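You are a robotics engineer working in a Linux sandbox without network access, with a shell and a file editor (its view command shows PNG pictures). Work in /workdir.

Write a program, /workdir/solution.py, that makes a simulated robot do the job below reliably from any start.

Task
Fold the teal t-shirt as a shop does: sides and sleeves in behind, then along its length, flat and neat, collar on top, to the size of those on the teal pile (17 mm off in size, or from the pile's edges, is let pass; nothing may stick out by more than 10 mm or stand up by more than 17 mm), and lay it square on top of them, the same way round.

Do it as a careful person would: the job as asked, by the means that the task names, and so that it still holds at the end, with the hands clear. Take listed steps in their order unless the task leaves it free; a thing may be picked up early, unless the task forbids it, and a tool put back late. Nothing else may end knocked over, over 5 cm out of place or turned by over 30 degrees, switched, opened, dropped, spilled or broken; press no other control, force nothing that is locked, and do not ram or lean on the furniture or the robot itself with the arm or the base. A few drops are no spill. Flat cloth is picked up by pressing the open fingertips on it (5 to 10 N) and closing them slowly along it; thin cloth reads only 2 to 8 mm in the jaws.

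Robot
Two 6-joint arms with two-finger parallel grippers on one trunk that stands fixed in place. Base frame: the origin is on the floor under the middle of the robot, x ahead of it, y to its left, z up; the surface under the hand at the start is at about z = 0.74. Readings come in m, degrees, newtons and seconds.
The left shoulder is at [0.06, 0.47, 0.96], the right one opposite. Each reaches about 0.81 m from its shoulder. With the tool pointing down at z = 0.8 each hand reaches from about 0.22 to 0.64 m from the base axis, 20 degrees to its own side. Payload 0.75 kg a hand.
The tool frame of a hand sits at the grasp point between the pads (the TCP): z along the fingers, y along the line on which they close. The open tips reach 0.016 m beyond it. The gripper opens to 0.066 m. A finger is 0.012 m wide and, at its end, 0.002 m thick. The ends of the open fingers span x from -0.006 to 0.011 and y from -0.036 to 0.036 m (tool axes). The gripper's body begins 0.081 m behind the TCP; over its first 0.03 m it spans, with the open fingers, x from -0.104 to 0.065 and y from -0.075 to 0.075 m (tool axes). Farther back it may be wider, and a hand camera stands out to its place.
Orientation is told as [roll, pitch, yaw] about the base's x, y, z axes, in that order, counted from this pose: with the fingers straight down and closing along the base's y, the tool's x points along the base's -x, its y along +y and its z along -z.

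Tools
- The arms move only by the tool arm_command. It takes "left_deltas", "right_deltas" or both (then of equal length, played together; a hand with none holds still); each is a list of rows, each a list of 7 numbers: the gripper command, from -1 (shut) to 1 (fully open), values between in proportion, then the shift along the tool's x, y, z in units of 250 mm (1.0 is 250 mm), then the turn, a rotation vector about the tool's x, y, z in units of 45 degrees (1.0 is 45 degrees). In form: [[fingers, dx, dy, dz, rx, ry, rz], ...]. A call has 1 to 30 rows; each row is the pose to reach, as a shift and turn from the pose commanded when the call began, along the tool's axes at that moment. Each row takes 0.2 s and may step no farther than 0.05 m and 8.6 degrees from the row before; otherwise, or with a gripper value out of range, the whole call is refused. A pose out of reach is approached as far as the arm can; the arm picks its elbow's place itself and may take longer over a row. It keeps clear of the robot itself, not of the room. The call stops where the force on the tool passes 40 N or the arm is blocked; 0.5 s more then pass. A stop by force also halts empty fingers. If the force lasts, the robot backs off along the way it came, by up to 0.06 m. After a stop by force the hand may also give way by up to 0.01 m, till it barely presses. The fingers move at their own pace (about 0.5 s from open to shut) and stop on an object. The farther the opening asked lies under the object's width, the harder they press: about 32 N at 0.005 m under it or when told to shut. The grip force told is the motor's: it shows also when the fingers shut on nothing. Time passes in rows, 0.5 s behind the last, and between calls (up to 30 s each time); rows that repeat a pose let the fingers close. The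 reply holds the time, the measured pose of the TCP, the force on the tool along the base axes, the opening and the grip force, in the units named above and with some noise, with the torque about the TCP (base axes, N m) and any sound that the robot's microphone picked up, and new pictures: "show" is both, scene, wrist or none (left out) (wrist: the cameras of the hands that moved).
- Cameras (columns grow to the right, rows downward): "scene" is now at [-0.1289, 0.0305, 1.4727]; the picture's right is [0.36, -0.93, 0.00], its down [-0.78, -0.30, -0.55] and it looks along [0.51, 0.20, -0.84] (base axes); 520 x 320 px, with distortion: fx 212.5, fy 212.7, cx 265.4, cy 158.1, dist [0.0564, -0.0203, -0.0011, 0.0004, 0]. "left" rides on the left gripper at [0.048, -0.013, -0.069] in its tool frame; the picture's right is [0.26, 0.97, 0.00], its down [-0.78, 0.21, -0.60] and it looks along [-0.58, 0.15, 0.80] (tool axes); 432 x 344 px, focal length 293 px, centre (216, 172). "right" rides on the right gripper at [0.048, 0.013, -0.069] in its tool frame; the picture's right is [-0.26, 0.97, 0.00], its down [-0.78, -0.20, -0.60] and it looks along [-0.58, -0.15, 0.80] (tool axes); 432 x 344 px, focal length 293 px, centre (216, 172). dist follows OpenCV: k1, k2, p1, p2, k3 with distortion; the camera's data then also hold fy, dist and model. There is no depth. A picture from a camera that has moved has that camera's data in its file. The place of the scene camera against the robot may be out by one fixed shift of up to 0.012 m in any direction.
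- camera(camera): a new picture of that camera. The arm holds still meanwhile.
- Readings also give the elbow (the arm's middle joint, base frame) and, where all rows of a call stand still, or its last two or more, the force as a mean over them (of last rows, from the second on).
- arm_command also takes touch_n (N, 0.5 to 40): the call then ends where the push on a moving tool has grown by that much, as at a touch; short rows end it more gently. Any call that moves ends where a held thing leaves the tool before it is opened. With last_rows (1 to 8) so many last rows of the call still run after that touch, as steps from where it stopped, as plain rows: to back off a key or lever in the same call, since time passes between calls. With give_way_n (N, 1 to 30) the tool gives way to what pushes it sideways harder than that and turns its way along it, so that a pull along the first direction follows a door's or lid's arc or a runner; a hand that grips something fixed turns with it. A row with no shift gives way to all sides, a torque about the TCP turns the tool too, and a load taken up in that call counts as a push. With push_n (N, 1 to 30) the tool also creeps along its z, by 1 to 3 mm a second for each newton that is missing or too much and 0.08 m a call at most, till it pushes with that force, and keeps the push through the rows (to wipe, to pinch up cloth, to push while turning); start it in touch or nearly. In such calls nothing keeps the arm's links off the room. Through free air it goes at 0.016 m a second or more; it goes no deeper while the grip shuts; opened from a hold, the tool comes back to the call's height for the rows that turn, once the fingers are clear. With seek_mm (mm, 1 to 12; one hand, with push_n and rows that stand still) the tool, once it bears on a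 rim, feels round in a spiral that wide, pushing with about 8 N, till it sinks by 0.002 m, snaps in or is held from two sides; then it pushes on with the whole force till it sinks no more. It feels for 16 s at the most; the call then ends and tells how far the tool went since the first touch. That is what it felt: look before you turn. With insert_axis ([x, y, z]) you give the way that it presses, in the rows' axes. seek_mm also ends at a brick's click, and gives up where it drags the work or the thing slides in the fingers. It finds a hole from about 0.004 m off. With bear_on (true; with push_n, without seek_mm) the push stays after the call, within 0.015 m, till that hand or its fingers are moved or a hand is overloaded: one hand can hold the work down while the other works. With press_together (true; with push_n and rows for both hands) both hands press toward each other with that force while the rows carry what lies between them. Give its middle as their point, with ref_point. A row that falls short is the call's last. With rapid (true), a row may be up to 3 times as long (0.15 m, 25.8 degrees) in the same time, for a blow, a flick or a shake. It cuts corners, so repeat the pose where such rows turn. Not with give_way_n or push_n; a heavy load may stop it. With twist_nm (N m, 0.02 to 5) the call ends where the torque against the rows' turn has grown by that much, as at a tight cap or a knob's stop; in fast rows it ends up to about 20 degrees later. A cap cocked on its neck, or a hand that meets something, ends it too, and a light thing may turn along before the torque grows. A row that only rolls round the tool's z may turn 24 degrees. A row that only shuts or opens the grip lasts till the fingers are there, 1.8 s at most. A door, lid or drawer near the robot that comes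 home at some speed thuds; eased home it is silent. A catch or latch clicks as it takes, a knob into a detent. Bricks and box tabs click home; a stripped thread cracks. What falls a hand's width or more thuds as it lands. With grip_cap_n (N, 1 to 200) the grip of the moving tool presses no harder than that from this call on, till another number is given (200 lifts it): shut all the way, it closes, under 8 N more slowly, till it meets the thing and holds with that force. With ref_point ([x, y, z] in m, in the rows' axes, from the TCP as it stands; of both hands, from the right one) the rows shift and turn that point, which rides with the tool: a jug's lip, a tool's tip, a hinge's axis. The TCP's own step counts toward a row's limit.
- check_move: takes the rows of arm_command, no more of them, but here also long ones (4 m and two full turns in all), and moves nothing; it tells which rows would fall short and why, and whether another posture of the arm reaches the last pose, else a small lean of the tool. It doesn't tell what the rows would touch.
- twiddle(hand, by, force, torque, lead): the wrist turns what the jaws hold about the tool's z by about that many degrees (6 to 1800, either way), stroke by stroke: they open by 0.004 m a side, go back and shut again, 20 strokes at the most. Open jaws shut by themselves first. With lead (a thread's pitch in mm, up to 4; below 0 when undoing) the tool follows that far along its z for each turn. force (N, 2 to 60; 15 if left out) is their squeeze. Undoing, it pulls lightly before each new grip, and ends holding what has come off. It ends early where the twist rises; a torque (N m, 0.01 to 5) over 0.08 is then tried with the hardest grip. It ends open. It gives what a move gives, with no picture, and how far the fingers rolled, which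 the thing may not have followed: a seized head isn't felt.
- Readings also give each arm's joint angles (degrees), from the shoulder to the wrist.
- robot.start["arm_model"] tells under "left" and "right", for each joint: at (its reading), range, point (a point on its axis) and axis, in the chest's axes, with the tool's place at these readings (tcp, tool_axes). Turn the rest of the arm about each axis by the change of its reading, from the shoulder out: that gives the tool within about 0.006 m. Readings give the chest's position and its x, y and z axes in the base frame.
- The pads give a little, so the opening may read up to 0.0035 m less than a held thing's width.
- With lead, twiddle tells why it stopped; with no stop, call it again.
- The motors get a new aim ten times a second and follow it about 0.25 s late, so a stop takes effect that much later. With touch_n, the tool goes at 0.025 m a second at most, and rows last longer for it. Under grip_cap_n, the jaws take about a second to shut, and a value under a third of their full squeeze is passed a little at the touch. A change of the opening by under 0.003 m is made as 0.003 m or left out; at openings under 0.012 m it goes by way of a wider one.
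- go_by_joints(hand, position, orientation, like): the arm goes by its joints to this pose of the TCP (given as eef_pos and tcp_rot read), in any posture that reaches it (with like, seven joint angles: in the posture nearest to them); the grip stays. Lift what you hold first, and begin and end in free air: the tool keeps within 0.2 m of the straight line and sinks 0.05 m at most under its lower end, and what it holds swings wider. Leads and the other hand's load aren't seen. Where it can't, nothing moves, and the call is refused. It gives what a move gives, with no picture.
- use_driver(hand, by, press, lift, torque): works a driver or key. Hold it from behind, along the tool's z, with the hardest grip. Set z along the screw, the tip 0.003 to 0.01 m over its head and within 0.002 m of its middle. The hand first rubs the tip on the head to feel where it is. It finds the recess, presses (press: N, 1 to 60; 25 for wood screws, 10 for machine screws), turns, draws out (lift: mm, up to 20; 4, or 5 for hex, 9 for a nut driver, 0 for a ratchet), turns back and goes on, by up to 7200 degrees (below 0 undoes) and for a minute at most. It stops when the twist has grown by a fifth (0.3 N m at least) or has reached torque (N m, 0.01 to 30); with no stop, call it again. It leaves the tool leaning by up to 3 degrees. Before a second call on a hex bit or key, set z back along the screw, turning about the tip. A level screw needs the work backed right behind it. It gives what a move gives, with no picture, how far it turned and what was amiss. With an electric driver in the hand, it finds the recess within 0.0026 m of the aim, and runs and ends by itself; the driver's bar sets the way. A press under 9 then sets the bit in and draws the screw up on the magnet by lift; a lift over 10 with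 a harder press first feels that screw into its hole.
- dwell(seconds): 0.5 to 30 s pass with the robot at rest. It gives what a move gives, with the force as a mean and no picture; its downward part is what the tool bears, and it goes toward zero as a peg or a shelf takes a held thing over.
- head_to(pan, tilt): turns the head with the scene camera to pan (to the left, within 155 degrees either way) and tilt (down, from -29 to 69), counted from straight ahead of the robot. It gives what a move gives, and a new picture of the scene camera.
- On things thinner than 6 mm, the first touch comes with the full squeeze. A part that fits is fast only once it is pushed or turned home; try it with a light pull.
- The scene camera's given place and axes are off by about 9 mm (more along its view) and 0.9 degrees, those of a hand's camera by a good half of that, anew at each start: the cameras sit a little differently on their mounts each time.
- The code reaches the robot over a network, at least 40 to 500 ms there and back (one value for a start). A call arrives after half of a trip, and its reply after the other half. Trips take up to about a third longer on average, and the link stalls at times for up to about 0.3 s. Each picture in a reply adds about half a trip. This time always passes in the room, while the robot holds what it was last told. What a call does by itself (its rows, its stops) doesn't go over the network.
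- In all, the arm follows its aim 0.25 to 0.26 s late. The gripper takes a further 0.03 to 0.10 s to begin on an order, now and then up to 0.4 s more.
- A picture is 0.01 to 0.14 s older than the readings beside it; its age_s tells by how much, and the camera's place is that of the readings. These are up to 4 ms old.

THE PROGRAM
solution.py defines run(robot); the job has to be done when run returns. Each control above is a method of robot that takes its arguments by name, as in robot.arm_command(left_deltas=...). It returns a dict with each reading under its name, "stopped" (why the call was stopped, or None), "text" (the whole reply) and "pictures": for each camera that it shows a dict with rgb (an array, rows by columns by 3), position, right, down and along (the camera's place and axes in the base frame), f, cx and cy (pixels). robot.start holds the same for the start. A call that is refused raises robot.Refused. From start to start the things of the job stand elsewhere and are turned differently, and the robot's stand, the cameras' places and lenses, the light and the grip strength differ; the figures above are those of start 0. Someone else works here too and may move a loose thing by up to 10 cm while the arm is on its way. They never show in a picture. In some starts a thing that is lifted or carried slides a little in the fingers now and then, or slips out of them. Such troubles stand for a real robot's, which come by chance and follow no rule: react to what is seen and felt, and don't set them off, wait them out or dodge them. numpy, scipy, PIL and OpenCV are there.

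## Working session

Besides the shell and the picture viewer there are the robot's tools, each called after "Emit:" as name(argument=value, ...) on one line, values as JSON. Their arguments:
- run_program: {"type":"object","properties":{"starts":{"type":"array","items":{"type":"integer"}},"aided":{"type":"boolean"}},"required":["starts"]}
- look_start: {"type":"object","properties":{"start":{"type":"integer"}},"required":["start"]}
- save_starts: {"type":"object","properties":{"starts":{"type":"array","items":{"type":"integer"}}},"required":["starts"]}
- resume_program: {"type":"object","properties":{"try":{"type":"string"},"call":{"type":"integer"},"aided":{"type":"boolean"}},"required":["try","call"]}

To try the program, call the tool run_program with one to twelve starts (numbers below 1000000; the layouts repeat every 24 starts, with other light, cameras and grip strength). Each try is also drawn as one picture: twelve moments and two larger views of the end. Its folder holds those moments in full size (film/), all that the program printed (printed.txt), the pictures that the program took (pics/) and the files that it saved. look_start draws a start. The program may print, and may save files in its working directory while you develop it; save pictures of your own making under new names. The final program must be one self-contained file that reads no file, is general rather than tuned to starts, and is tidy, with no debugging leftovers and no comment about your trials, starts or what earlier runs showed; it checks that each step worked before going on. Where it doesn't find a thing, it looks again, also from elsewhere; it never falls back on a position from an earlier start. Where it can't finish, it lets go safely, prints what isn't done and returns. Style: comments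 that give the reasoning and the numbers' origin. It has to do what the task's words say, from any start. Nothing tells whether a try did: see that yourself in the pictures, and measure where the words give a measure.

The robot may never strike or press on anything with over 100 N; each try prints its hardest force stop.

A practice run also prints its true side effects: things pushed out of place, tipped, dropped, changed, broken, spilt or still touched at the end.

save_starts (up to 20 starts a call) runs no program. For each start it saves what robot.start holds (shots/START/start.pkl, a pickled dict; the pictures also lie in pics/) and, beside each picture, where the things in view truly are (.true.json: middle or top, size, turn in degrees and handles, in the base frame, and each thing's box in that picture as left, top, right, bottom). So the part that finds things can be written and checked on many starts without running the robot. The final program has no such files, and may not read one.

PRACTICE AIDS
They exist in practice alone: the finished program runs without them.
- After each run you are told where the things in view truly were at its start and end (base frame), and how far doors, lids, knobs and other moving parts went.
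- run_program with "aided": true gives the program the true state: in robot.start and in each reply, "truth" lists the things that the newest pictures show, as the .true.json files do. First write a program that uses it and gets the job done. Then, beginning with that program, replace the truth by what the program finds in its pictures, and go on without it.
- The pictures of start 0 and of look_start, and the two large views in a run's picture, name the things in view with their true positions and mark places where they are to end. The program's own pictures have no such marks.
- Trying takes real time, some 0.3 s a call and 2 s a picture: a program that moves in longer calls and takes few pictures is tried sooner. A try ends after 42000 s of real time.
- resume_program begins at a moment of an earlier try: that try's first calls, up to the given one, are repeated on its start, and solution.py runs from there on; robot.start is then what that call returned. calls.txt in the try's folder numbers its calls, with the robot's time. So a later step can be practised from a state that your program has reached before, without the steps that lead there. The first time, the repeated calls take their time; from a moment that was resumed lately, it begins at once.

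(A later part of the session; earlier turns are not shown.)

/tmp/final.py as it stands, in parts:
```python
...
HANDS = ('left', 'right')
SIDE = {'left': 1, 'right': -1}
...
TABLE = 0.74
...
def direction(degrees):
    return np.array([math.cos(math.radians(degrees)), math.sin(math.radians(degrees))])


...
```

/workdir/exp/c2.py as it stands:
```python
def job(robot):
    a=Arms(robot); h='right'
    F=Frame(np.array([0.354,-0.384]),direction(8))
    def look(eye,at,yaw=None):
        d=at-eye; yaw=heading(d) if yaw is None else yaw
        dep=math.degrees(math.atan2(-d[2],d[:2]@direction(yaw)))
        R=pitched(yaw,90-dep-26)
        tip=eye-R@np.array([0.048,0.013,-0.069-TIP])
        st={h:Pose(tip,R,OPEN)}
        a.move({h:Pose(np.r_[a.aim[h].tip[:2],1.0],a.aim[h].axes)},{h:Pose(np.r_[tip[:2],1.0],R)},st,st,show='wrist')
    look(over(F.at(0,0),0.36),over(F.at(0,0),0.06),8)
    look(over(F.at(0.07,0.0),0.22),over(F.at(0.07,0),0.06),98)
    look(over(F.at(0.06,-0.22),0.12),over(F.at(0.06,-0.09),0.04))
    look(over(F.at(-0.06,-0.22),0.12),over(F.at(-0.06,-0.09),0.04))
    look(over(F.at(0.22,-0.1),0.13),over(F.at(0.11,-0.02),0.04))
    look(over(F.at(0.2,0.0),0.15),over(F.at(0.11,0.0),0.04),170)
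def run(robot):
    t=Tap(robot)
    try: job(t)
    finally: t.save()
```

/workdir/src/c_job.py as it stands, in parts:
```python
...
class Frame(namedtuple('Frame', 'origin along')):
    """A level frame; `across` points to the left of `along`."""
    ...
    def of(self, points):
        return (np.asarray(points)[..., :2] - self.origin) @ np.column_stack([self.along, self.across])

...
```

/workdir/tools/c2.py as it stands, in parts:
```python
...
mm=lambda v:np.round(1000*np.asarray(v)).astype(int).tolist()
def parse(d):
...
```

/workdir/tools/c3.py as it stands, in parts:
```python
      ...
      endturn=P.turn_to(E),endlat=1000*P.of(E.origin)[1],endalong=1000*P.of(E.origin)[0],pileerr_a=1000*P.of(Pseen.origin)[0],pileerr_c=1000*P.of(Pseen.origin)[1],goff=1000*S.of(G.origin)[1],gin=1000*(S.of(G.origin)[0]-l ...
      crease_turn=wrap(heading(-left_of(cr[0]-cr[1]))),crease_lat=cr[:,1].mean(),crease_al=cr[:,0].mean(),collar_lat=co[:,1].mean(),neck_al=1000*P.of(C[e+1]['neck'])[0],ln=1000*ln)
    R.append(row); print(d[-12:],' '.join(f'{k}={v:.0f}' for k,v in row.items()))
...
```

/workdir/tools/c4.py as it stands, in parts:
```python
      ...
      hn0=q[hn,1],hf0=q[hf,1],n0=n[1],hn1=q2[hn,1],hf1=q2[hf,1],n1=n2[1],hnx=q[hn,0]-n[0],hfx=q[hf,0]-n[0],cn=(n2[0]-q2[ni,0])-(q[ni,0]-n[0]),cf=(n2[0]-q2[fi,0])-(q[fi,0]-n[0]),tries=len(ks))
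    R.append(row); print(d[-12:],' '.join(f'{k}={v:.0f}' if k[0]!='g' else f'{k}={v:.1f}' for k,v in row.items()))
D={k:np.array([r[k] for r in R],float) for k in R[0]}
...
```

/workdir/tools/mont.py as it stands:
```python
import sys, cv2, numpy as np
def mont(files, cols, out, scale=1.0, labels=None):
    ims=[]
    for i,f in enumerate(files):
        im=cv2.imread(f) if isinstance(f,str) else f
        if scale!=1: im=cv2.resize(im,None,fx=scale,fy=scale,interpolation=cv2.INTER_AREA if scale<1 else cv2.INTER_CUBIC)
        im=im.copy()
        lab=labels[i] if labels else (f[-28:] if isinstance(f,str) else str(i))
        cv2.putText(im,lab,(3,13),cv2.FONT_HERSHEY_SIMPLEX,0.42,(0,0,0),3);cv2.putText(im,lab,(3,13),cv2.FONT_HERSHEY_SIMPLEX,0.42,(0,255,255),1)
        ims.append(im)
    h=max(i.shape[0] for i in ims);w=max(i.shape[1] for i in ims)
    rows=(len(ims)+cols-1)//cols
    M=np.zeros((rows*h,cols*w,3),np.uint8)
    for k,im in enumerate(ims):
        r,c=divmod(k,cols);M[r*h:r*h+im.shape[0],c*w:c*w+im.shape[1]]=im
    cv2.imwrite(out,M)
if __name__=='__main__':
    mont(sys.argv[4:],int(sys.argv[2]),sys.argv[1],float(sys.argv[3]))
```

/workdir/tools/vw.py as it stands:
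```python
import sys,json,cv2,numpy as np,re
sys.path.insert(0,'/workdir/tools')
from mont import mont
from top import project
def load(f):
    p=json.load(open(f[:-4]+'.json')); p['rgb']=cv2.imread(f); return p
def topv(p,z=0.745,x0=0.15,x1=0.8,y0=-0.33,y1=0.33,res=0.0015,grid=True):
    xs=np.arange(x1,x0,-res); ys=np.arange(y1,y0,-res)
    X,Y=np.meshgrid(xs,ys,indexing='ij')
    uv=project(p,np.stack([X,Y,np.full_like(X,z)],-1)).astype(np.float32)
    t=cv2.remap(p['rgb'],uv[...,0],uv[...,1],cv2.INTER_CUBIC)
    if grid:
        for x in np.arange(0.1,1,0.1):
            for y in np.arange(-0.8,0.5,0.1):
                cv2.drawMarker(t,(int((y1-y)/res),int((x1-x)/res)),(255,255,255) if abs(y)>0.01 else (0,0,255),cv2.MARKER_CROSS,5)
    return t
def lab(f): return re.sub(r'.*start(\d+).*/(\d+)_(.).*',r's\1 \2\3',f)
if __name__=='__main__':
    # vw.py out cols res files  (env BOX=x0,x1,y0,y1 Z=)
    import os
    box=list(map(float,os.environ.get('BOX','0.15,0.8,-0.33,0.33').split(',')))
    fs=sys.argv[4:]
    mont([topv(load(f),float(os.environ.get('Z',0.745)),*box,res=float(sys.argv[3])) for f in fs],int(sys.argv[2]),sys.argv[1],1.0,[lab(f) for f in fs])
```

```bash
cd /workdir && cat > tools/c5.py <<'E'
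exec(open('tools/c2.py').read().split("if __name__")[0])
R=[]
for run in sys.argv[1:]:
  for d in sorted(glob.glob(f'/workdir/runs/{run}_start*')):
    try: C=parse(d)
    except FileNotFoundError: continue
    ks=[i for i,c in enumerate(C) if 'turn_onto_pile.pinch!' in c['tag']]
    if not ks: continue
    rect=[n for c in C[:ks[0]] for n in c['notes'] if 'rectangle' in n][-1]; x,y,h,ln,w=map(float,re.search(r'F\((.*?),(.*?),(\S+?)\) (\S+) (\S+)$',rect).groups())
    S=Frame(np.array([x,y]),direction(h)); e=[i for i,c in enumerate(C) if 'turn_onto_pile.carry' in c['tag']][-1]
    for k in ks:
     for h in HANDS:
      if h not in C[k]: continue
      cu=np.array(re.search(r'-> \[(.*)\]',[n for c in C[:k] for n in c['notes'] if 'corner_close_up '+h in n][-1]).group(1).split(),float)
      a,b=C[k-1][h],C[k][h]
      R.append((h,1000*C[e][h][4],d[-12:],f'atpinch {1000*b[4]:.1f}','before',mm(S.of(a[0])-S.of(cu)),mm(a[0][2]-TABLE),'after',mm(S.of(b[0])-S.of(cu)),mm(b[0][2]-TABLE),'cu-scene',mm(S.of(cu)-(ln/2,SIDE[h]*w/2)),'F',b[3].tolist(),'rot',b[1].tolist()))
for r in sorted(R): print(r[0],f'{r[1]:.1f}',*r[2:])
E
python3 tools/c5.py 086 087 088 089 095 | cut -c1-170
```

```text
left 2.2 088_start257 atpinch 2.2 before [-8, -17] 8 after [-5, -20] 1 cu-scene [1, -12] F [-1.8, 1.7, 7.4] rot [6.8, 12.3, 80.2]
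left 3.8 088_start245 atpinch 6.7 before [-6, -17] 12 after [-8, -22] 6 cu-scene [-9, -8] F [0.4, 0.3, 8.6] rot [4.4, 13.9, 76.7]
left 4.0 095_start305 atpinch 6.1 before [-6, -15] 11 after [-1, -22] 8 cu-scene [1, -9] F [-1.0, 2.3, 6.9] rot [4.2, 28.6, 80.7]
left 4.3 095_start299 atpinch 5.0 before [-6, -14] 10 after [-1, -21] 5 cu-scene [0, -7] F [-2.3, 1.8, 7.4] rot [3.9, 28.1, 71.5]
left 4.4 087_start235 atpinch 12.2 before [-7, -16] 11 after [-3, -21] 4 cu-scene [-1, 2] F [1.1, -0.4, 2.7] rot [4.1, 13.5, 70.0]
left 4.4 088_start251 atpinch 7.1 before [-7, -17] 10 after [-4, -21] 5 cu-scene [3, -16] F [1.0, -0.8, 7.0] rot [4.5, 14.0, 68.9]
left 4.4 095_start292 atpinch 8.6 before [-5, -15] 14 after [-5, -19] 13 cu-scene [-18, -9] F [0.3, -0.1, 7.8] rot [3.8, 28.2, 79.8]
left 4.4 095_start293 atpinch 7.8 before [-10, -14] 8 after [-5, -21] 3 cu-scene [-3, 1] F [-2.2, 2.8, 6.8] rot [4.9, 27.8, 75.2]
left 4.6 089_start268 atpinch 8.6 before [-5, -15] 11 after [-4, -18] 9 cu-scene [-16, 2] F [-2.0, 2.1, 7.0] rot [3.7, 13.9, 79.8]
left 4.7 089_start270 atpinch 8.5 before [-7, -18] 13 after [-5, -21] 12 cu-scene [-8, -12] F [0.4, -0.2, 4.7] rot [3.7, 13.8, 82.2]
left 4.7 089_start279 atpinch 6.1 before [-9, -20] 10 after [-4, -23] 3 cu-scene [2, -3] F [-1.3, 1.7, 7.5] rot [4.9, 14.1, 69.5]
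left 4.7 095_start291 atpinch 7.4 before [-6, -14] 10 after [-6, -23] 3 cu-scene [-4, -2] F [-0.1, 1.5, 4.7] rot [3.9, 28.5, 75.5]
left 4.8 086_start203 atpinch 5.7 before [-7, -16] 10 after [-2, -22] 7 cu-scene [0, -9] F [0.1, -0.1, 5.5] rot [3.6, 14.4, 69.6]
left 4.8 087_start219 atpinch 6.2 before [-7, -16] 10 after [-2, -22] 5 cu-scene [3, -2] F [-1.2, 2.1, 6.8] rot [3.7, 14.0, 72.6]
left 4.9 088_start243 atpinch 7.3 before [-7, -15] 9 after [-2, -21] 4 cu-scene [2, -2] F [0.6, -0.1, 4.0] rot [3.5, 14.1, 75.7]
left 5.0 087_start227 atpinch 5.5 before [-8, -17] 11 after [-3, -24] 6 cu-scene [3, -6] F [-2.0, 1.7, 7.7] rot [3.7, 14.2, 70.0]
left 5.0 087_start228 atpinch 6.3 before [-7, -21] 11 after [-3, -25] 2 cu-scene [5, 5] F [-0.3, 0.0, 7.2] rot [3.6, 15.0, 69.1]
left 5.1 086_start200 atpinch 6.1 before [-7, -16] 9 after [-3, -20] 10 cu-scene [-9, -17] F [0.7, -0.6, 8.7] rot [5.7, 13.0, 71.5]
left 5.1 086_start209 atpinch 8.4 before [-9, -15] 11 after [-7, -20] 5 cu-scene [-3, -6] F [-1.0, 1.8, 8.6] rot [3.8, 14.4, 78.1]
left 5.1 087_start216 atpinch 6.5 before [-10, -19] 8 after [-7, -21] 3 cu-scene [-2, -1] F [-1.5, 2.2, 6.5] rot [7.2, 12.8, 73.7]
left 5.3 088_start248 atpinch 6.7 before [-7, -17] 13 after [-1, -21] 12 cu-scene [-7, -25] F [0.7, 0.6, 6.6] rot [3.7, 14.5, 74.2]
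left 5.4 095_start307 atpinch 5.9 before [-6, -14] 11 after [-6, -24] 2 cu-scene [-9, 0] F [-2.8, 2.2, 7.1] rot [4.1, 28.2, 68.6]
left 5.6 086_start204 atpinch 5.9 before [-9, -18] 9 after [-6, -22] -2 cu-scene [-2, 4] F [0.9, 0.3, 7.5] rot [7.3, 12.9, 70.9]
left 5.9 089_start276 atpinch 6.6 before [-9, -17] 8 after [-6, -21] 0 cu-scene [0, 1] F [-0.3, 0.6, 5.2] rot [6.7, 12.8, 70.5]
left 5.9 089_start278 atpinch 6.2 before [-10, -18] 13 after [-6, -22] 12 cu-scene [-12, -3] F [-0.6, -0.3, 6.9] rot [4.7, 14.1, 84.5]
left 6.0 086_start205 atpinch 7.0 before [-10, -21] 10 after [-5, -24] 5 cu-scene [-3, 1] F [-1.0, -0.3, 8.7] rot [5.2, 14.3, 72.0]
left 6.0 095_start289 atpinch 13.2 before [-9, -14] 8 after [-6, -22] 5 cu-scene [-15, -1] F [0.7, -0.6, 3.1] rot [7.9, 26.4, 81.4]
left 6.1 089_start283 atpinch 6.1 before [-6, -15] 13 after [-5, -21] 3 cu-scene [-8, 0] F [-2.3, 1.5, 7.8] rot [3.7, 13.9, 69.9]
left 6.1 095_start290 atpinch 9.0 before [-9, -19] 12 after [-2, -22] 11 cu-scene [-1, -1] F [0.5, -0.5, 4.4] rot [5.2, 28.3, 77.3]
left 6.2 086_start208 atpinch 6.7 before [-12, -19] 9 after [-8, -22] 7 cu-scene [-8, 0] F [-0.8, 0.9, 5.3] rot [5.0, 14.0, 75.7]
left 6.2 086_start211 atpinch 6.7 before [-10, -16] 8 after [-5, -19] 2 cu-scene [-1, 1] F [-1.3, 1.4, 6.2] rot [3.8, 13.8, 72.0]
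left 6.2 087_start234 atpinch 6.5 before [-10, -17] 8 after [-7, -23] 2 cu-scene [-10, -12] F [-0.9, 2.4, 7.4] rot [7.3, 12.6, 71.7]
left 6.2 088_start253 atpinch 7.0 before [-10, -21] 10 after [-8, -23] 5 cu-scene [-10, -1] F [-2.1, 0.7, 8.7] rot [4.7, 14.6, 71.3]
left 6.2 095_start288 atpinch 6.6 before [-9, -17] 7 after [-7, -25] 4 cu-scene [-5, -7] F [-1.2, 1.8, 6.4] rot [8.0, 27.1, 73.9]
left 6.3 088_start249 atpinch 27.0 before [-7, -19] 11 after [-4, -23] 8 cu-scene [-8, -8] F [-0.5, 0.4, 5.7] rot [5.6, 13.2, 75.7]
left 6.3 088_start249 atpinch 7.8 before [-6, -20] 15 after [-5, -22] 9 cu-scene [9, -11] F [-3.3, 2.1, 7.9] rot [7.3, 14.6, 76.1]
left 6.3 095_start295 atpinch 6.7 before [-7, -17] 12 after [-4, -22] 12 cu-scene [-6, -19] F [-3.0, 1.2, 6.2] rot [5.6, 28.4, 76.3]
left 6.4 086_start202 atpinch 7.6 before [-8, -18] 10 after [-7, -25] 7 cu-scene [-3, -7] F [-1.2, 0.1, 6.0] rot [5.5, 14.0, 71.4]
left 6.4 087_start230 atpinch 7.1 before [-9, -22] 14 after [-6, -22] 13 cu-scene [-16, -4] F [-0.4, 0.4, 7.7] rot [4.5, 14.7, 80.8]
left 6.4 089_start265 atpinch 7.4 before [-9, -17] 8 after [-5, -23] 5 cu-scene [-4, 4] F [0.5, -0.3, 7.3] rot [7.0, 12.5, 78.0]
left 6.4 095_start303 atpinch 7.1 before [-8, -17] 10 after [-3, -20] 1 cu-scene [-6, -1] F [-2.0, 2.6, 7.7] rot [5.6, 27.8, 69.6]
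left 6.5 087_start218 atpinch 6.9 before [-9, -20] 11 after [-9, -22] 9 cu-scene [-9, 1] F [-0.1, -0.7, 7.9] rot [5.0, 14.0, 78.6]
left 6.5 089_start282 atpinch 6.8 before [-10, -17] 8 after [-6, -21] 1 cu-scene [-4, -4] F [2.5, -0.7, 9.3] rot [7.1, 12.8, 70.4]
left 6.6 086_start206 atpinch 7.0 before [-7, -19] 13 after [-6, -22] 12 cu-scene [-18, -4] F [0.2, 1.0, 6.9] rot [4.5, 14.3, 85.8]
left 6.6 089_start280 atpinch 10.1 before [-8, -18] 10 after [-6, -24] 7 cu-scene [-3, -3] F [0.5, 0.8, 5.7] rot [5.3, 13.7, 77.6]
left 6.6 089_start281 atpinch 7.0 before [-9, -17] 8 after [-6, -22] 6 cu-scene [-4, -8] F [-1.4, 1.6, 6.8] rot [7.2, 12.5, 77.5]
left 6.6 095_start297 atpinch 7.0 before [-8, -16] 11 after [-4, -23] 9 cu-scene [-6, -12] F [-1.2, 2.2, 7.5] rot [5.6, 27.6, 77.6]
left 6.8 089_start264 atpinch 7.2 before [-9, -18] 9 after [-8, -22] 4 cu-scene [-5, -2] F [-2.4, 1.7, 4.5] rot [7.8, 12.6, 71.0]
left 6.9 087_start224 atpinch 7.8 before [-7, -21] 12 after [-3, -23] 12 cu-scene [-1, -23] F [0.6, 0.7, 9.3] rot [3.8, 15.0, 74.4]
left 7.0 086_start210 atpinch 8.0 before [-10, -18] 8 after [-6, -22] 3 cu-scene [-5, -8] F [-0.8, -0.8, 8.0] rot [7.1, 12.5, 78.4]
left 7.0 087_start225 atpinch 7.8 before [-9, -17] 10 after [-6, -23] 8 cu-scene [-7, -16] F [0.0, 1.5, 7.4] rot [5.9, 13.1, 74.5]
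left 7.2 086_start201 atpinch 8.4 before [-9, -19] 11 after [-6, -25] 9 cu-scene [-7, -13] F [-2.4, 0.9, 8.8] rot [5.5, 13.6, 72.3]
left 7.2 087_start217 atpinch 7.6 before [-10, -18] 8 after [-7, -20] 5 cu-scene [-3, 2] F [-1.6, 1.7, 5.5] rot [7.8, 12.4, 75.9]
left 7.2 089_start271 atpinch 7.7 before [-8, -17] 10 after [-5, -22] 9 cu-scene [-10, -17] F [-2.8, 3.0, 6.6] rot [4.8, 13.8, 76.8]
left 7.5 087_start231 atpinch 8.1 before [-9, -18] 10 after [-5, -21] 4 cu-scene [2, 2] F [-0.4, -0.2, 7.5] rot [5.0, 14.2, 68.1]
left 7.8 088_start242 atpinch 8.1 before [-11, -19] 10 after [-5, -21] 8 cu-scene [-6, -5] F [-1.3, 0.4, 6.6] rot [4.8, 13.9, 82.5]
left 8.3 088_start255 atpinch 9.0 before [-8, -19] 10 after [-3, -21] 4 cu-scene [1, -1] F [-2.3, 0.6, 8.1] rot [4.9, 14.3, 69.3]
right 3.2 088_start255 atpinch 7.7 before [-5, 17] 10 after [-7, 23] 1 cu-scene [-2, 4] F [-2.5, -3.1, 6.5] rot [-3.5, 13.9, -113.6]
right 4.1 089_start271 atpinch 6.2 before [-6, 17] 10 after [-10, 23] 5 cu-scene [-18, -5] F [-1.0, -0.5, 6.8] rot [-3.9, 13.9, -105.8]
right 4.2 095_start303 atpinch 5.5 before [-4, 17] 11 after [-5, 27] 1 cu-scene [4, 0] F [-2.8, -3.4, 6.9] rot [-3.4, 11.9, -114.7]
right 5.0 086_start202 atpinch 6.1 before [-6, 18] 11 after [-12, 25] 4 cu-scene [-2, -3] F [0.2, 1.8, 7.0] rot [-3.6, 14.5, -111.1]
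right 5.1 095_start290 atpinch 9.3 before [-7, 15] 7 after [-9, 23] 4 cu-scene [2, -10] F [-0.3, -1.4, 5.0] rot [-3.7, 12.2, -107.0]
right 5.3 087_start225 atpinch 6.2 before [-6, 18] 12 after [-10, 23] 7 cu-scene [-12, -8] F [-0.6, -2.8, 7.2] rot [-3.8, 14.2, -108.5]
right 5.3 088_start253 atpinch 6.7 before [-5, 18] 12 after [-8, 22] 9 cu-scene [-6, 3] F [-1.4, -2.1, 6.6] rot [-3.5, 14.1, -110.7]
right 5.4 095_start307 atpinch 6.7 before [-11, 19] 11 after [-8, 26] 10 cu-scene [-11, 4] F [1.2, 1.4, 8.5] rot [-4.8, 11.7, -114.9]
right 5.7 086_start203 atpinch 12.9 before [-10, 16] 9 after [-9, 25] 7 cu-scene [-10, -1] F [0.9, 0.4, 1.7] rot [-5.2, 13.0, -112.6]
right 5.7 088_start243 atpinch 9.1 before [-10, 20] 10 after [-9, 30] 6 cu-scene [-6, 4] F [0.0, -0.9, 4.7] rot [-5.4, 13.7, -106.8]
right 5.8 087_start217 atpinch 6.1 before [-11, 20] 11 after [-10, 26] 7 cu-scene [-2, 6] F [-0.1, 1.0, 7.4] rot [-4.7, 14.5, -106.8]
right 5.9 086_start206 atpinch 5.9 before [-7, 17] 11 after [-7, 24] 6 cu-scene [-11, -8] F [1.7, 1.1, 8.1] rot [-3.7, 14.2, -97.4]
right 5.9 088_start248 atpinch 6.1 before [-10, 17] 11 after [-10, 23] 0 cu-scene [-6, -4] F [0.2, 1.0, 8.9] rot [-4.9, 13.7, -108.1]
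right 5.9 095_start295 atpinch 6.3 before [-7, 18] 12 after [-10, 23] 5 cu-scene [-6, -6] F [-2.1, -1.9, 7.3] rot [-3.6, 11.8, -107.6]
right 6.0 086_start208 atpinch 7.0 before [-5, 18] 12 after [-6, 23] 8 cu-scene [-7, -7] F [-1.3, -1.8, 7.0] rot [-3.7, 14.0, -107.3]
right 6.0 087_start231 atpinch 6.9 before [-9, 15] 8 after [-8, 24] 0 cu-scene [7, -3] F [-0.9, -0.7, 6.0] rot [-3.8, 14.1, -113.9]
right 6.0 089_start264 atpinch 6.2 before [-11, 18] 9 after [-9, 28] 6 cu-scene [-9, 2] F [-3.0, -0.8, 7.4] rot [-4.7, 14.5, -111.0]
right 6.1 087_start216 atpinch 6.5 before [-10, 19] 12 after [-12, 23] 7 cu-scene [-6, 2] F [-1.9, -1.7, 7.6] rot [-4.6, 14.0, -107.6]
right 6.1 087_start218 atpinch 7.6 before [-5, 17] 10 after [-7, 23] 5 cu-scene [-3, -9] F [1.0, 0.8, 8.5] rot [-3.7, 14.1, -103.9]
right 6.1 089_start282 atpinch 6.8 before [-12, 21] 12 after [-11, 24] 8 cu-scene [-12, 0] F [-0.5, -1.1, 8.6] rot [-4.5, 14.6, -111.3]
right 6.1 095_start299 atpinch 6.5 before [-10, 19] 10 after [-8, 26] 6 cu-scene [0, -2] F [-2.3, -3.1, 6.7] rot [-5.0, 11.3, -112.0]
right 6.2 086_start211 atpinch 7.4 before [-12, 20] 11 after [-8, 26] 11 cu-scene [-7, 4] F [1.0, 1.6, 8.3] rot [-4.9, 13.4, -110.6]
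right 6.2 089_start278 atpinch 6.5 before [-7, 18] 11 after [-7, 23] 8 cu-scene [-11, -6] F [1.3, 2.1, 7.9] rot [-3.8, 14.0, -98.8]
right 6.3 087_start224 atpinch 7.3 before [-11, 17] 10 after [-11, 25] 1 cu-scene [-3, -4] F [-0.8, 0.0, 7.6] rot [-5.0, 13.9, -106.7]
right 6.3 089_start270 atpinch 10.3 before [-10, 16] 9 after [-10, 21] 1 cu-scene [-8, -13] F [0.6, 0.8, 3.6] rot [-5.2, 13.6, -100.0]
right 6.4 086_start200 atpinch 7.4 before [-11, 16] 8 after [-11, 22] 1 cu-scene [-10, -13] F [-1.4, -1.1, 8.5] rot [-5.0, 13.1, -109.8]
right 6.4 088_start245 atpinch 7.0 before [-10, 20] 12 after [-9, 21] 10 cu-scene [-18, -3] F [-2.2, -1.9, 7.0] rot [-4.8, 13.8, -105.6]
right 6.5 086_start210 atpinch 7.0 before [-11, 19] 10 after [-11, 22] 8 cu-scene [-15, 6] F [-2.2, -1.0, 6.9] rot [-4.6, 14.4, -103.0]
right 6.5 087_start234 atpinch 7.1 before [-10, 19] 12 after [-9, 21] 9 cu-scene [-13, 3] F [-1.0, -2.3, 5.1] rot [-4.2, 14.2, -109.7]
right 6.5 088_start251 atpinch 7.5 before [-8, 18] 12 after [-11, 23] 7 cu-scene [-10, 3] F [-2.5, -2.7, 7.0] rot [-4.0, 14.3, -114.1]
right 6.5 089_start268 atpinch 6.8 before [-14, 19] 11 after [-11, 21] 11 cu-scene [-11, -3] F [-3.8, -2.6, 6.3] rot [-5.6, 13.4, -102.7]
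right 6.5 095_start292 atpinch 6.8 before [-12, 20] 12 after [-7, 25] 11 cu-scene [-12, 4] F [-0.1, -0.5, 7.2] rot [-4.9, 11.5, -104.0]
right 6.6 086_start209 atpinch 7.2 before [-11, 20] 11 after [-10, 23] 7 cu-scene [-9, -12] F [0.6, 1.4, 6.3] rot [-4.9, 13.5, -104.3]
right 6.6 089_start281 atpinch 6.8 before [-12, 19] 10 after [-12, 23] 5 cu-scene [-5, -11] F [-3.4, -2.3, 6.5] rot [-4.7, 13.9, -104.2]
right 6.7 087_start219 atpinch 6.7 before [-13, 16] 6 after [-11, 25] 5 cu-scene [-1, -1] F [-0.9, 0.3, 6.6] rot [-5.0, 13.6, -110.0]
right 6.7 088_start257 atpinch 7.0 before [-10, 21] 11 after [-11, 25] 7 cu-scene [-18, 12] F [-1.2, -1.7, 6.6] rot [-4.6, 14.4, -102.7]
right 6.8 088_start249 atpinch 27.4 before [-8, 14] 8 after [-9, 21] 6 cu-scene [-7, -9] F [0.1, -0.7, 3.4] rot [-4.1, 13.7, -107.4]
right 6.8 088_start249 atpinch 7.4 before [-9, 21] 15 after [-9, 27] 8 cu-scene [5, -9] F [-3.5, -3.2, 8.1] rot [-8.0, 15.2, -107.5]
right 6.8 089_start279 atpinch 7.9 before [-5, 16] 9 after [-10, 25] 3 cu-scene [2, -2] F [-1.3, -2.5, 6.0] rot [-3.7, 13.8, -113.4]
right 6.8 095_start291 atpinch 12.7 before [-12, 16] 8 after [-9, 24] 6 cu-scene [-7, -4] F [0.1, -1.1, 1.3] rot [-5.4, 11.4, -108.3]
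right 6.9 087_start228 atpinch 8.0 before [-8, 19] 10 after [-8, 28] 6 cu-scene [0, 8] F [-1.6, -1.3, 7.1] rot [-3.7, 14.3, -113.0]
right 6.9 087_start230 atpinch 7.4 before [-6, 17] 12 after [-7, 22] 8 cu-scene [-8, -7] F [0.0, -0.3, 6.0] rot [-3.6, 13.9, -101.7]
right 6.9 089_start265 atpinch 7.1 before [-11, 19] 10 after [-8, 27] 7 cu-scene [-3, -3] F [-2.3, -1.9, 6.3] rot [-4.6, 14.2, -104.5]
right 7.0 086_start201 atpinch 7.2 before [-9, 18] 10 after [-10, 24] 8 cu-scene [-8, -8] F [-1.0, -2.3, 5.9] rot [-3.6, 14.2, -109.1]
right 7.0 086_start205 atpinch 7.4 before [-7, 17] 11 after [-9, 21] 9 cu-scene [-8, 0] F [-1.1, -1.7, 6.7] rot [-4.0, 13.8, -110.2]
right 7.0 087_start235 atpinch 10.6 before [-12, 20] 12 after [-12, 25] 12 cu-scene [-9, 8] F [-1.5, -0.9, 5.2] rot [-5.3, 13.1, -113.2]
right 7.0 089_start276 atpinch 7.3 before [-10, 19] 10 after [-8, 28] 3 cu-scene [-2, -1] F [-4.8, -4.1, 7.0] rot [-4.6, 14.1, -110.8]
right 7.0 095_start288 atpinch 8.3 before [-10, 20] 12 after [-13, 25] 9 cu-scene [-12, 1] F [-0.1, 2.2, 8.6] rot [-4.7, 12.6, -109.5]
right 7.0 095_start289 atpinch 7.9 before [-12, 19] 9 after [-12, 25] 8 cu-scene [-7, -1] F [-1.5, -1.9, 4.8] rot [-5.1, 12.4, -103.0]
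right 7.2 095_start305 atpinch 8.3 before [-11, 19] 10 after [-9, 21] 7 cu-scene [-10, -8] F [-2.3, -1.1, 7.1] rot [-4.8, 11.6, -103.1]
right 7.3 086_start204 atpinch 8.7 before [-11, 19] 11 after [-12, 25] 5 cu-scene [4, -1] F [-0.3, 1.2, 6.3] rot [-4.8, 14.4, -111.4]
right 7.3 095_start293 atpinch 7.5 before [-12, 18] 10 after [-10, 24] 9 cu-scene [-6, -1] F [-2.3, -3.0, 6.2] rot [-5.0, 11.5, -108.5]
right 7.4 088_start242 atpinch 8.1 before [-6, 18] 11 after [-8, 24] 4 cu-scene [-4, -6] F [0.1, -1.9, 8.0] rot [-3.7, 14.0, -100.5]
right 7.4 095_start297 atpinch 8.6 before [-7, 19] 12 after [-8, 23] 8 cu-scene [-10, -9] F [0.0, -0.7, 6.6] rot [-3.9, 11.8, -106.2]
right 7.5 089_start283 atpinch 8.5 before [-11, 20] 12 after [-11, 26] 12 cu-scene [-12, 7] F [-1.6, -1.0, 6.3] rot [-5.2, 13.6, -113.0]
right 8.0 087_start227 atpinch 8.8 before [-12, 15] 8 after [-10, 23] 6 cu-scene [-6, 1] F [-0.9, -0.2, 7.0] rot [-4.7, 13.5, -112.0]
right 8.0 089_start280 atpinch 11.5 before [-6, 18] 12 after [-8, 23] 8 cu-scene [-9, -4] F [2.2, 2.1, 3.6] rot [-3.8, 14.0, -105.6]
```

```bash
cd /workdir && sed -i "s/neck_al=1000\*P.of(C\[e+1\]\['neck'\])\[0\],ln=1000\*ln)/neck_al=1000*P.of(C[e+1]['neck'])[0],ln=1000*ln,gL=1e4*C[e]['left'][4],gR=1e4*C[e]['right'][4],new=int(run)>92)\n    if min(row['gL'],row['gR'])<float(os.environ.get('G',0)): continue/; 1i import os" tools/c3.py && G=54.5 python3 tools/c3.py 086 087 088 089 095 | cut -c1-260; sed -i "s/    R.append(row); print/    if min(row['gL'],row['gR'])<float(os.environ.get('G',0))\/10: continue\n    R.append(row); print/; 1i import os" tools/c4.py;  G=54.5 python3 tools/c4.py 086 087 088 089 095 | tail -5
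```

```text
086_start201 delta=-3 dcorner=-1 npre=0 n0=8 n1=5 endturn=-3 endlat=0 endalong=-76 pileerr_a=2 pileerr_c=0 goff=-11 gin=-16 gin2=8 crease_turn=-6 crease_lat=4 crease_al=-104 collar_lat=-6 neck_al=96 ln=228 gL=72 gR=70 new=0
086_start204 delta=-0 dcorner=2 npre=9 n0=15 n1=19 endturn=2 endlat=4 endalong=-80 pileerr_a=-2 pileerr_c=-1 goff=3 gin=-9 gin2=9 crease_turn=4 crease_lat=2 crease_al=-108 collar_lat=22 neck_al=96 ln=221 gL=56 gR=73 new=0
086_start205 delta=-4 dcorner=-2 npre=-16 n0=-8 n1=-1 endturn=-2 endlat=0 endalong=-72 pileerr_a=2 pileerr_c=-2 goff=-1 gin=-13 gin2=7 crease_turn=-1 crease_lat=4 crease_al=-96 collar_lat=-4 neck_al=113 ln=226 gL=60 gR=70 new=0
086_start206 delta=3 dcorner=2 npre=18 n0=18 n1=16 endturn=-0 endlat=0 endalong=-77 pileerr_a=2 pileerr_c=-0 goff=-5 gin=-21 gin2=7 crease_turn=3 crease_lat=-9 crease_al=-118 collar_lat=16 neck_al=96 ln=230 gL=66 gR=59 new=0
086_start208 delta=1 dcorner=0 npre=12 n0=19 n1=16 endturn=0 endlat=-1 endalong=-78 pileerr_a=1 pileerr_c=-1 goff=-3 gin=-15 gin2=7 crease_turn=3 crease_lat=-2 crease_al=-104 collar_lat=4 neck_al=107 ln=225 gL=62 gR=60 new=0
086_start210 delta=-6 dcorner=-3 npre=-2 n0=8 n1=11 endturn=0 endlat=-4 endalong=-75 pileerr_a=3 pileerr_c=-6 goff=-1 gin=-18 gin2=8 crease_turn=-1 crease_lat=-1 crease_al=-104 collar_lat=-2 neck_al=102 ln=238 gL=70 gR=65 new=0
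086_start211 delta=-4 dcorner=-2 npre=-21 n0=-15 n1=1 endturn=1 endlat=1 endalong=-77 pileerr_a=2 pileerr_c=-3 goff=6 gin=-11 gin2=7 crease_turn=1 crease_lat=2 crease_al=-104 collar_lat=5 neck_al=101 ln=225 gL=62 gR=62 new=0
087_start217 delta=-1 dcorner=0 npre=-8 n0=2 n1=-0 endturn=1 endlat=5 endalong=-78 pileerr_a=1 pileerr_c=-3 goff=7 gin=-11 gin2=8 crease_turn=3 crease_lat=-0 crease_al=-110 collar_lat=0 neck_al=89 ln=210 gL=72 gR=58 new=0
087_start218 delta=2 dcorner=2 npre=23 n0=26 n1=19 endturn=-1 endlat=2 endalong=-79 pileerr_a=-1 pileerr_c=0 goff=-4 gin=-14 gin2=8 crease_turn=2 crease_lat=2 crease_al=-104 collar_lat=-3 neck_al=106 ln=226 gL=65 gR=61 new=0
087_start224 delta=-5 dcorner=-1 npre=-12 n0=-5 n1=-6 endturn=-1 endlat=4 endalong=-82 pileerr_a=-2 pileerr_c=7 goff=-13 gin=-9 gin2=7 crease_turn=-1 crease_lat=2 crease_al=-110 collar_lat=-0 neck_al=95 ln=223 gL=69 gR=63 new=0
087_start230 delta=3 dcorner=3 npre=17 n0=22 n1=19 endturn=-1 endlat=1 endalong=-76 pileerr_a=2 pileerr_c=-1 goff=-5 gin=-18 gin2=7 crease_turn=3 crease_lat=-4 crease_al=-103 collar_lat=6 neck_al=99 ln=224 gL=64 gR=69 new=0
087_start231 delta=1 dcorner=2 npre=4 n0=10 n1=2 endturn=-3 endlat=7 endalong=-79 pileerr_a=-4 pileerr_c=1 goff=1 gin=-2 gin2=7 crease_turn=-2 crease_lat=14 crease_al=-102 collar_lat=-1 neck_al=107 ln=221 gL=75 gR=60 new=0
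087_start234 delta=-2 dcorner=-1 npre=-12 n0=-2 n1=-8 endturn=1 endlat=-6 endalong=-77 pileerr_a=2 pileerr_c=-3 goff=-5 gin=-19 gin2=8 crease_turn=3 crease_lat=-4 crease_al=-106 collar_lat=-9 neck_al=102 ln=229 gL=62 gR=65 new=0
088_start242 delta=-1 dcorner=1 npre=11 n0=21 n1=32 endturn=-2 endlat=2 endalong=-77 pileerr_a=-1 pileerr_c=0 goff=-4 gin=-12 gin2=6 crease_turn=6 crease_lat=-10 crease_al=-112 collar_lat=12 neck_al=104 ln=223 gL=78 gR=74 new=0
088_start249 delta=-4 dcorner=-2 npre=-11 n0=1 n1=-9 endturn=-1 endlat=-0 endalong=-77 pileerr_a=1 pileerr_c=-0 goff=-8 gin=-0 gin2=7 crease_turn=-5 crease_lat=4 crease_al=-100 collar_lat=-4 neck_al=107 ln=226 gL=63 gR=68 new=0
089_start264 delta=-2 dcorner=-1 npre=-9 n0=-1 n1=-0 endturn=-1 endlat=3 endalong=-77 pileerr_a=1 pileerr_c=-1 goff=3 gin=-16 gin2=9 crease_turn=-1 crease_lat=4 crease_al=-110 collar_lat=-6 neck_al=97 ln=222 gL=68 gR=60 new=0
089_start265 delta=-1 dcorner=0 npre=-2 n0=3 n1=5 endturn=2 endlat=-1 endalong=-81 pileerr_a=-0 pileerr_c=-4 goff=2 gin=-10 gin2=6 crease_turn=6 crease_lat=-12 crease_al=-112 collar_lat=24 neck_al=92 ln=216 gL=64 gR=69 new=0
089_start276 delta=-3 dcorner=-1 npre=-1 n0=3 n1=7 endturn=1 endlat=5 endalong=-82 pileerr_a=-3 pileerr_c=-1 goff=4 gin=-8 gin2=7 crease_turn=1 crease_lat=3 crease_al=-106 collar_lat=14 neck_al=88 ln=222 gL=59 gR=70 new=0
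089_start278 delta=-0 dcorner=0 npre=13 n0=15 n1=22 endturn=-0 endlat=0 endalong=-76 pileerr_a=3 pileerr_c=-1 goff=-4 gin=-18 gin2=7 crease_turn=4 crease_lat=-10 crease_al=-106 collar_lat=2 neck_al=99 ln=221 gL=59 gR=62 new=0
089_start280 delta=-4 dcorner=-2 npre=-8 n0=2 n1=16 endturn=0 endlat=-3 endalong=-76 pileerr_a=1 pileerr_c=-3 goff=-4 gin=-13 gin2=7 crease_turn=4 crease_lat=-9 crease_al=-102 collar_lat=4 neck_al=108 ln=222 gL=66 gR=80 new=0
089_start281 delta=-3 dcorner=-0 npre=1 n0=8 n1=13 endturn=1 endlat=-4 endalong=-79 pileerr_a=-0 pileerr_c=-1 goff=-10 gin=-13 gin2=9 crease_turn=1 crease_lat=0 crease_al=-108 collar_lat=6 neck_al=108 ln=224 gL=66 gR=66 new=0
089_start282 delta=-6 dcorner=-3 npre=-19 n0=-4 n1=-1 endturn=1 endlat=-4 endalong=-76 pileerr_a=4 pileerr_c=-5 goff=-1 gin=-16 gin2=9 crease_turn=2 crease_lat=-7 crease_al=-104 collar_lat=0 neck_al=104 ln=227 gL=65 gR=61 new=0
089_start283 delta=-4 dcorner=-1 npre=-19 n0=-14 n1=6 endturn=-0 endlat=4 endalong=-79 pileerr_a=-0 pileerr_c=-3 goff=6 gin=-18 gin2=8 crease_turn=4 crease_lat=0 crease_al=-106 collar_lat=12 neck_al=101 ln=224 gL=61 gR=75 new=0
095_start288 delta=-6 dcorner=-2 npre=-23 n0=-14 n1=-5 endturn=3 endlat=4 endalong=-80 pileerr_a=0 pileerr_c=0 goff=-3 gin=-18 gin2=10 crease_turn=4 crease_lat=-3 crease_al=-102 collar_lat=13 neck_al=100 ln=219 gL=62 gR=70 new=1
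095_start289 delta=1 dcorner=3 npre=4 n0=7 n1=16 endturn=1 endlat=-0 endalong=-79 pileerr_a=-0 pileerr_c=-3 goff=0 gin=-20 gin2=9 crease_turn=5 crease_lat=-8 crease_al=-118 collar_lat=4 neck_al=92 ln=228 gL=60 gR=70 new=1
095_start295 delta=-3 dcorner=0 npre=-16 n0=-3 n1=-2 endturn=-0 endlat=-1 endalong=-78 pileerr_a=2 pileerr_c=-0 goff=-12 gin=-13 gin2=7 crease_turn=1 crease_lat=-1 crease_al=-105 collar_lat=11 neck_al=94 ln=233 gL=63 gR=59 new=1
095_start297 delta=-4 dcorner=-1 npre=-8 n0=3 n1=10 endturn=1 endlat=-2 endalong=-79 pileerr_a=1 pileerr_c=-2 goff=-10 gin=-14 gin2=6 crease_turn=6 crease_lat=-8 crease_al=-104 collar_lat=4 neck_al=101 ln=226 gL=66 gR=74 new=1
{'delta': (np.float64(-2.0), np.float64(2.6)), 'dcorner': (np.float64(-0.3), np.float64(1.6)), 'npre': (np.float64(-2.8), np.float64(12.8)), 'n0': (np.float64(4.6), np.float64(11.0)), 'n1': (np.float64(7.5), np.float64(10.2)), 'endturn': (np.float64(-0.1), np.
n1-n0 sd 7.2 -> 6.6 {'1': '0.78±1.60', 'delta': '-1.04±0.48'}
n1-npre sd 7.8 -> 6.0 {'1': '6.45±1.46', 'delta': '-1.90±0.44'}
collar_lat-crease_lat sd 11.9 -> 9.2 {'1': '9.25±2.26', 'delta': '1.29±0.69', 'endturn': '5.16±1.25'}
collar_lat-crease_lat sd 11.9 -> 8.7 {'1': '5.60±3.03', 'delta': '-0.85±1.70', 'dcorner': '4.05±2.80', 'endturn': '5.46±1.28', 'goff': '-0.23±0.34'}
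crease_turn sd 3.0 -> 2.0 {'1': '2.62±0.70', 'endturn': '1.44±0.27', 'delta': '0.30±0.38', 'dcorner': '0.27±0.63'}
crease_lat sd 5.9 -> 5.1 {'1': '-2.58±1.15', 'endlat': '0.99±0.33', 'goff': '-0.09±0.19'}
crease_lat sd 5.9 -> 5.1 {'1': '1.38±1.46', 'pileerr_c': '1.41±0.48', 'goff': '0.45±0.21'}
crease_al sd 4.7 -> 3.8 {'1': '-11.41±27.39', 'endalong': '1.18±0.35', 'gin': '0.44±0.16', 'gin2': '0.35±0.76'}
crease_al sd 4.7 -> 4.7 {'1': '-106.47±0.95', 'pileerr_a': '0.40±0.50'}
neck_al-crease_al sd 5.0 -> 4.9 {'1': '165.73±41.21', 'ln': '0.18±0.18'}
{'new': (0.1, 0.4), 'span': (129.8, 8.3), 'inL': (26.8, 7.3), 'inR': (21.5, 5.9), 'dL': (11.3, 6.1), 'dR': (15.7, 5.6), 'gL': (6.5, 0.5), 'gR': (6.6, 0.6), 'w': (177.9, 7.1), 'hn0': (18.7, 15.7), 'hf0': (-16.8, 14.6), 'n0': (1.3, 7.4), 'hn1': (49.1, 20.1), 'hf1': (-46.8, 20.9), 'n1': (8.4, 10.8), 'hnx': (-4.9, 9.3), 'hfx': (5.6, 12.1), 'cn': (-23.7, 10.0), 'cf': (-7.0, 8.0), 'tries': (1.0, 0.2)}
hn1-hf1 sd 33.1 -> 17.2 {'1': '-173.28±120.89', 'new': '12.34±10.12', 'hn0-hf0': '1.09±0.20', 'span': '1.68±0.59', 'gL+gR': '6.88±4.75', 'dL+dR': '0.12±0.36', 'w': '-0.47±0.76', 'hnx+hfx': '-0.30±0.24'}
hn1-n1+n0 sd 21.0 -> 13.2 {'1': '74.40±34.97', 'new': '-1.20±8.09', 'hn0': '0.88±0.18', 'inL': '-0.63±0.41', 'gL': '-4.97±5.37', 'dL': '-0.22±0.45', 'hnx': '-0.63±0.33'}
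hf1-n1+n0 sd 19.2 -> 17.4 {'1': '-44.20±41.57', 'new': '-2.97±10.27', 'hf0': '0.65±0.33', 'inR': '0.08±0.61', 'gR': '1.33±6.05', 'dR': '-0.26±0.66', 'hfx': '0.11±0.37', 'cn': '0.23±0.40'}
cn sd 10.0 -> 7.7 {'1': '44.46±20.39', 'new': '-8.61±4.96', 'inL': '-0.01±0.27', 'gL': '-9.38±3.14', 'dL': '-0.45±0.26', 'n0': '-0.48±0.28'}
```

```bash
cd /workdir && CROP=200,70,360,230 python3 tools/pics.py /tmp/a.png 7 1.7 095 's:turn_onto_pile.carry' 299,289,288,303
```

```text
(no output)
```

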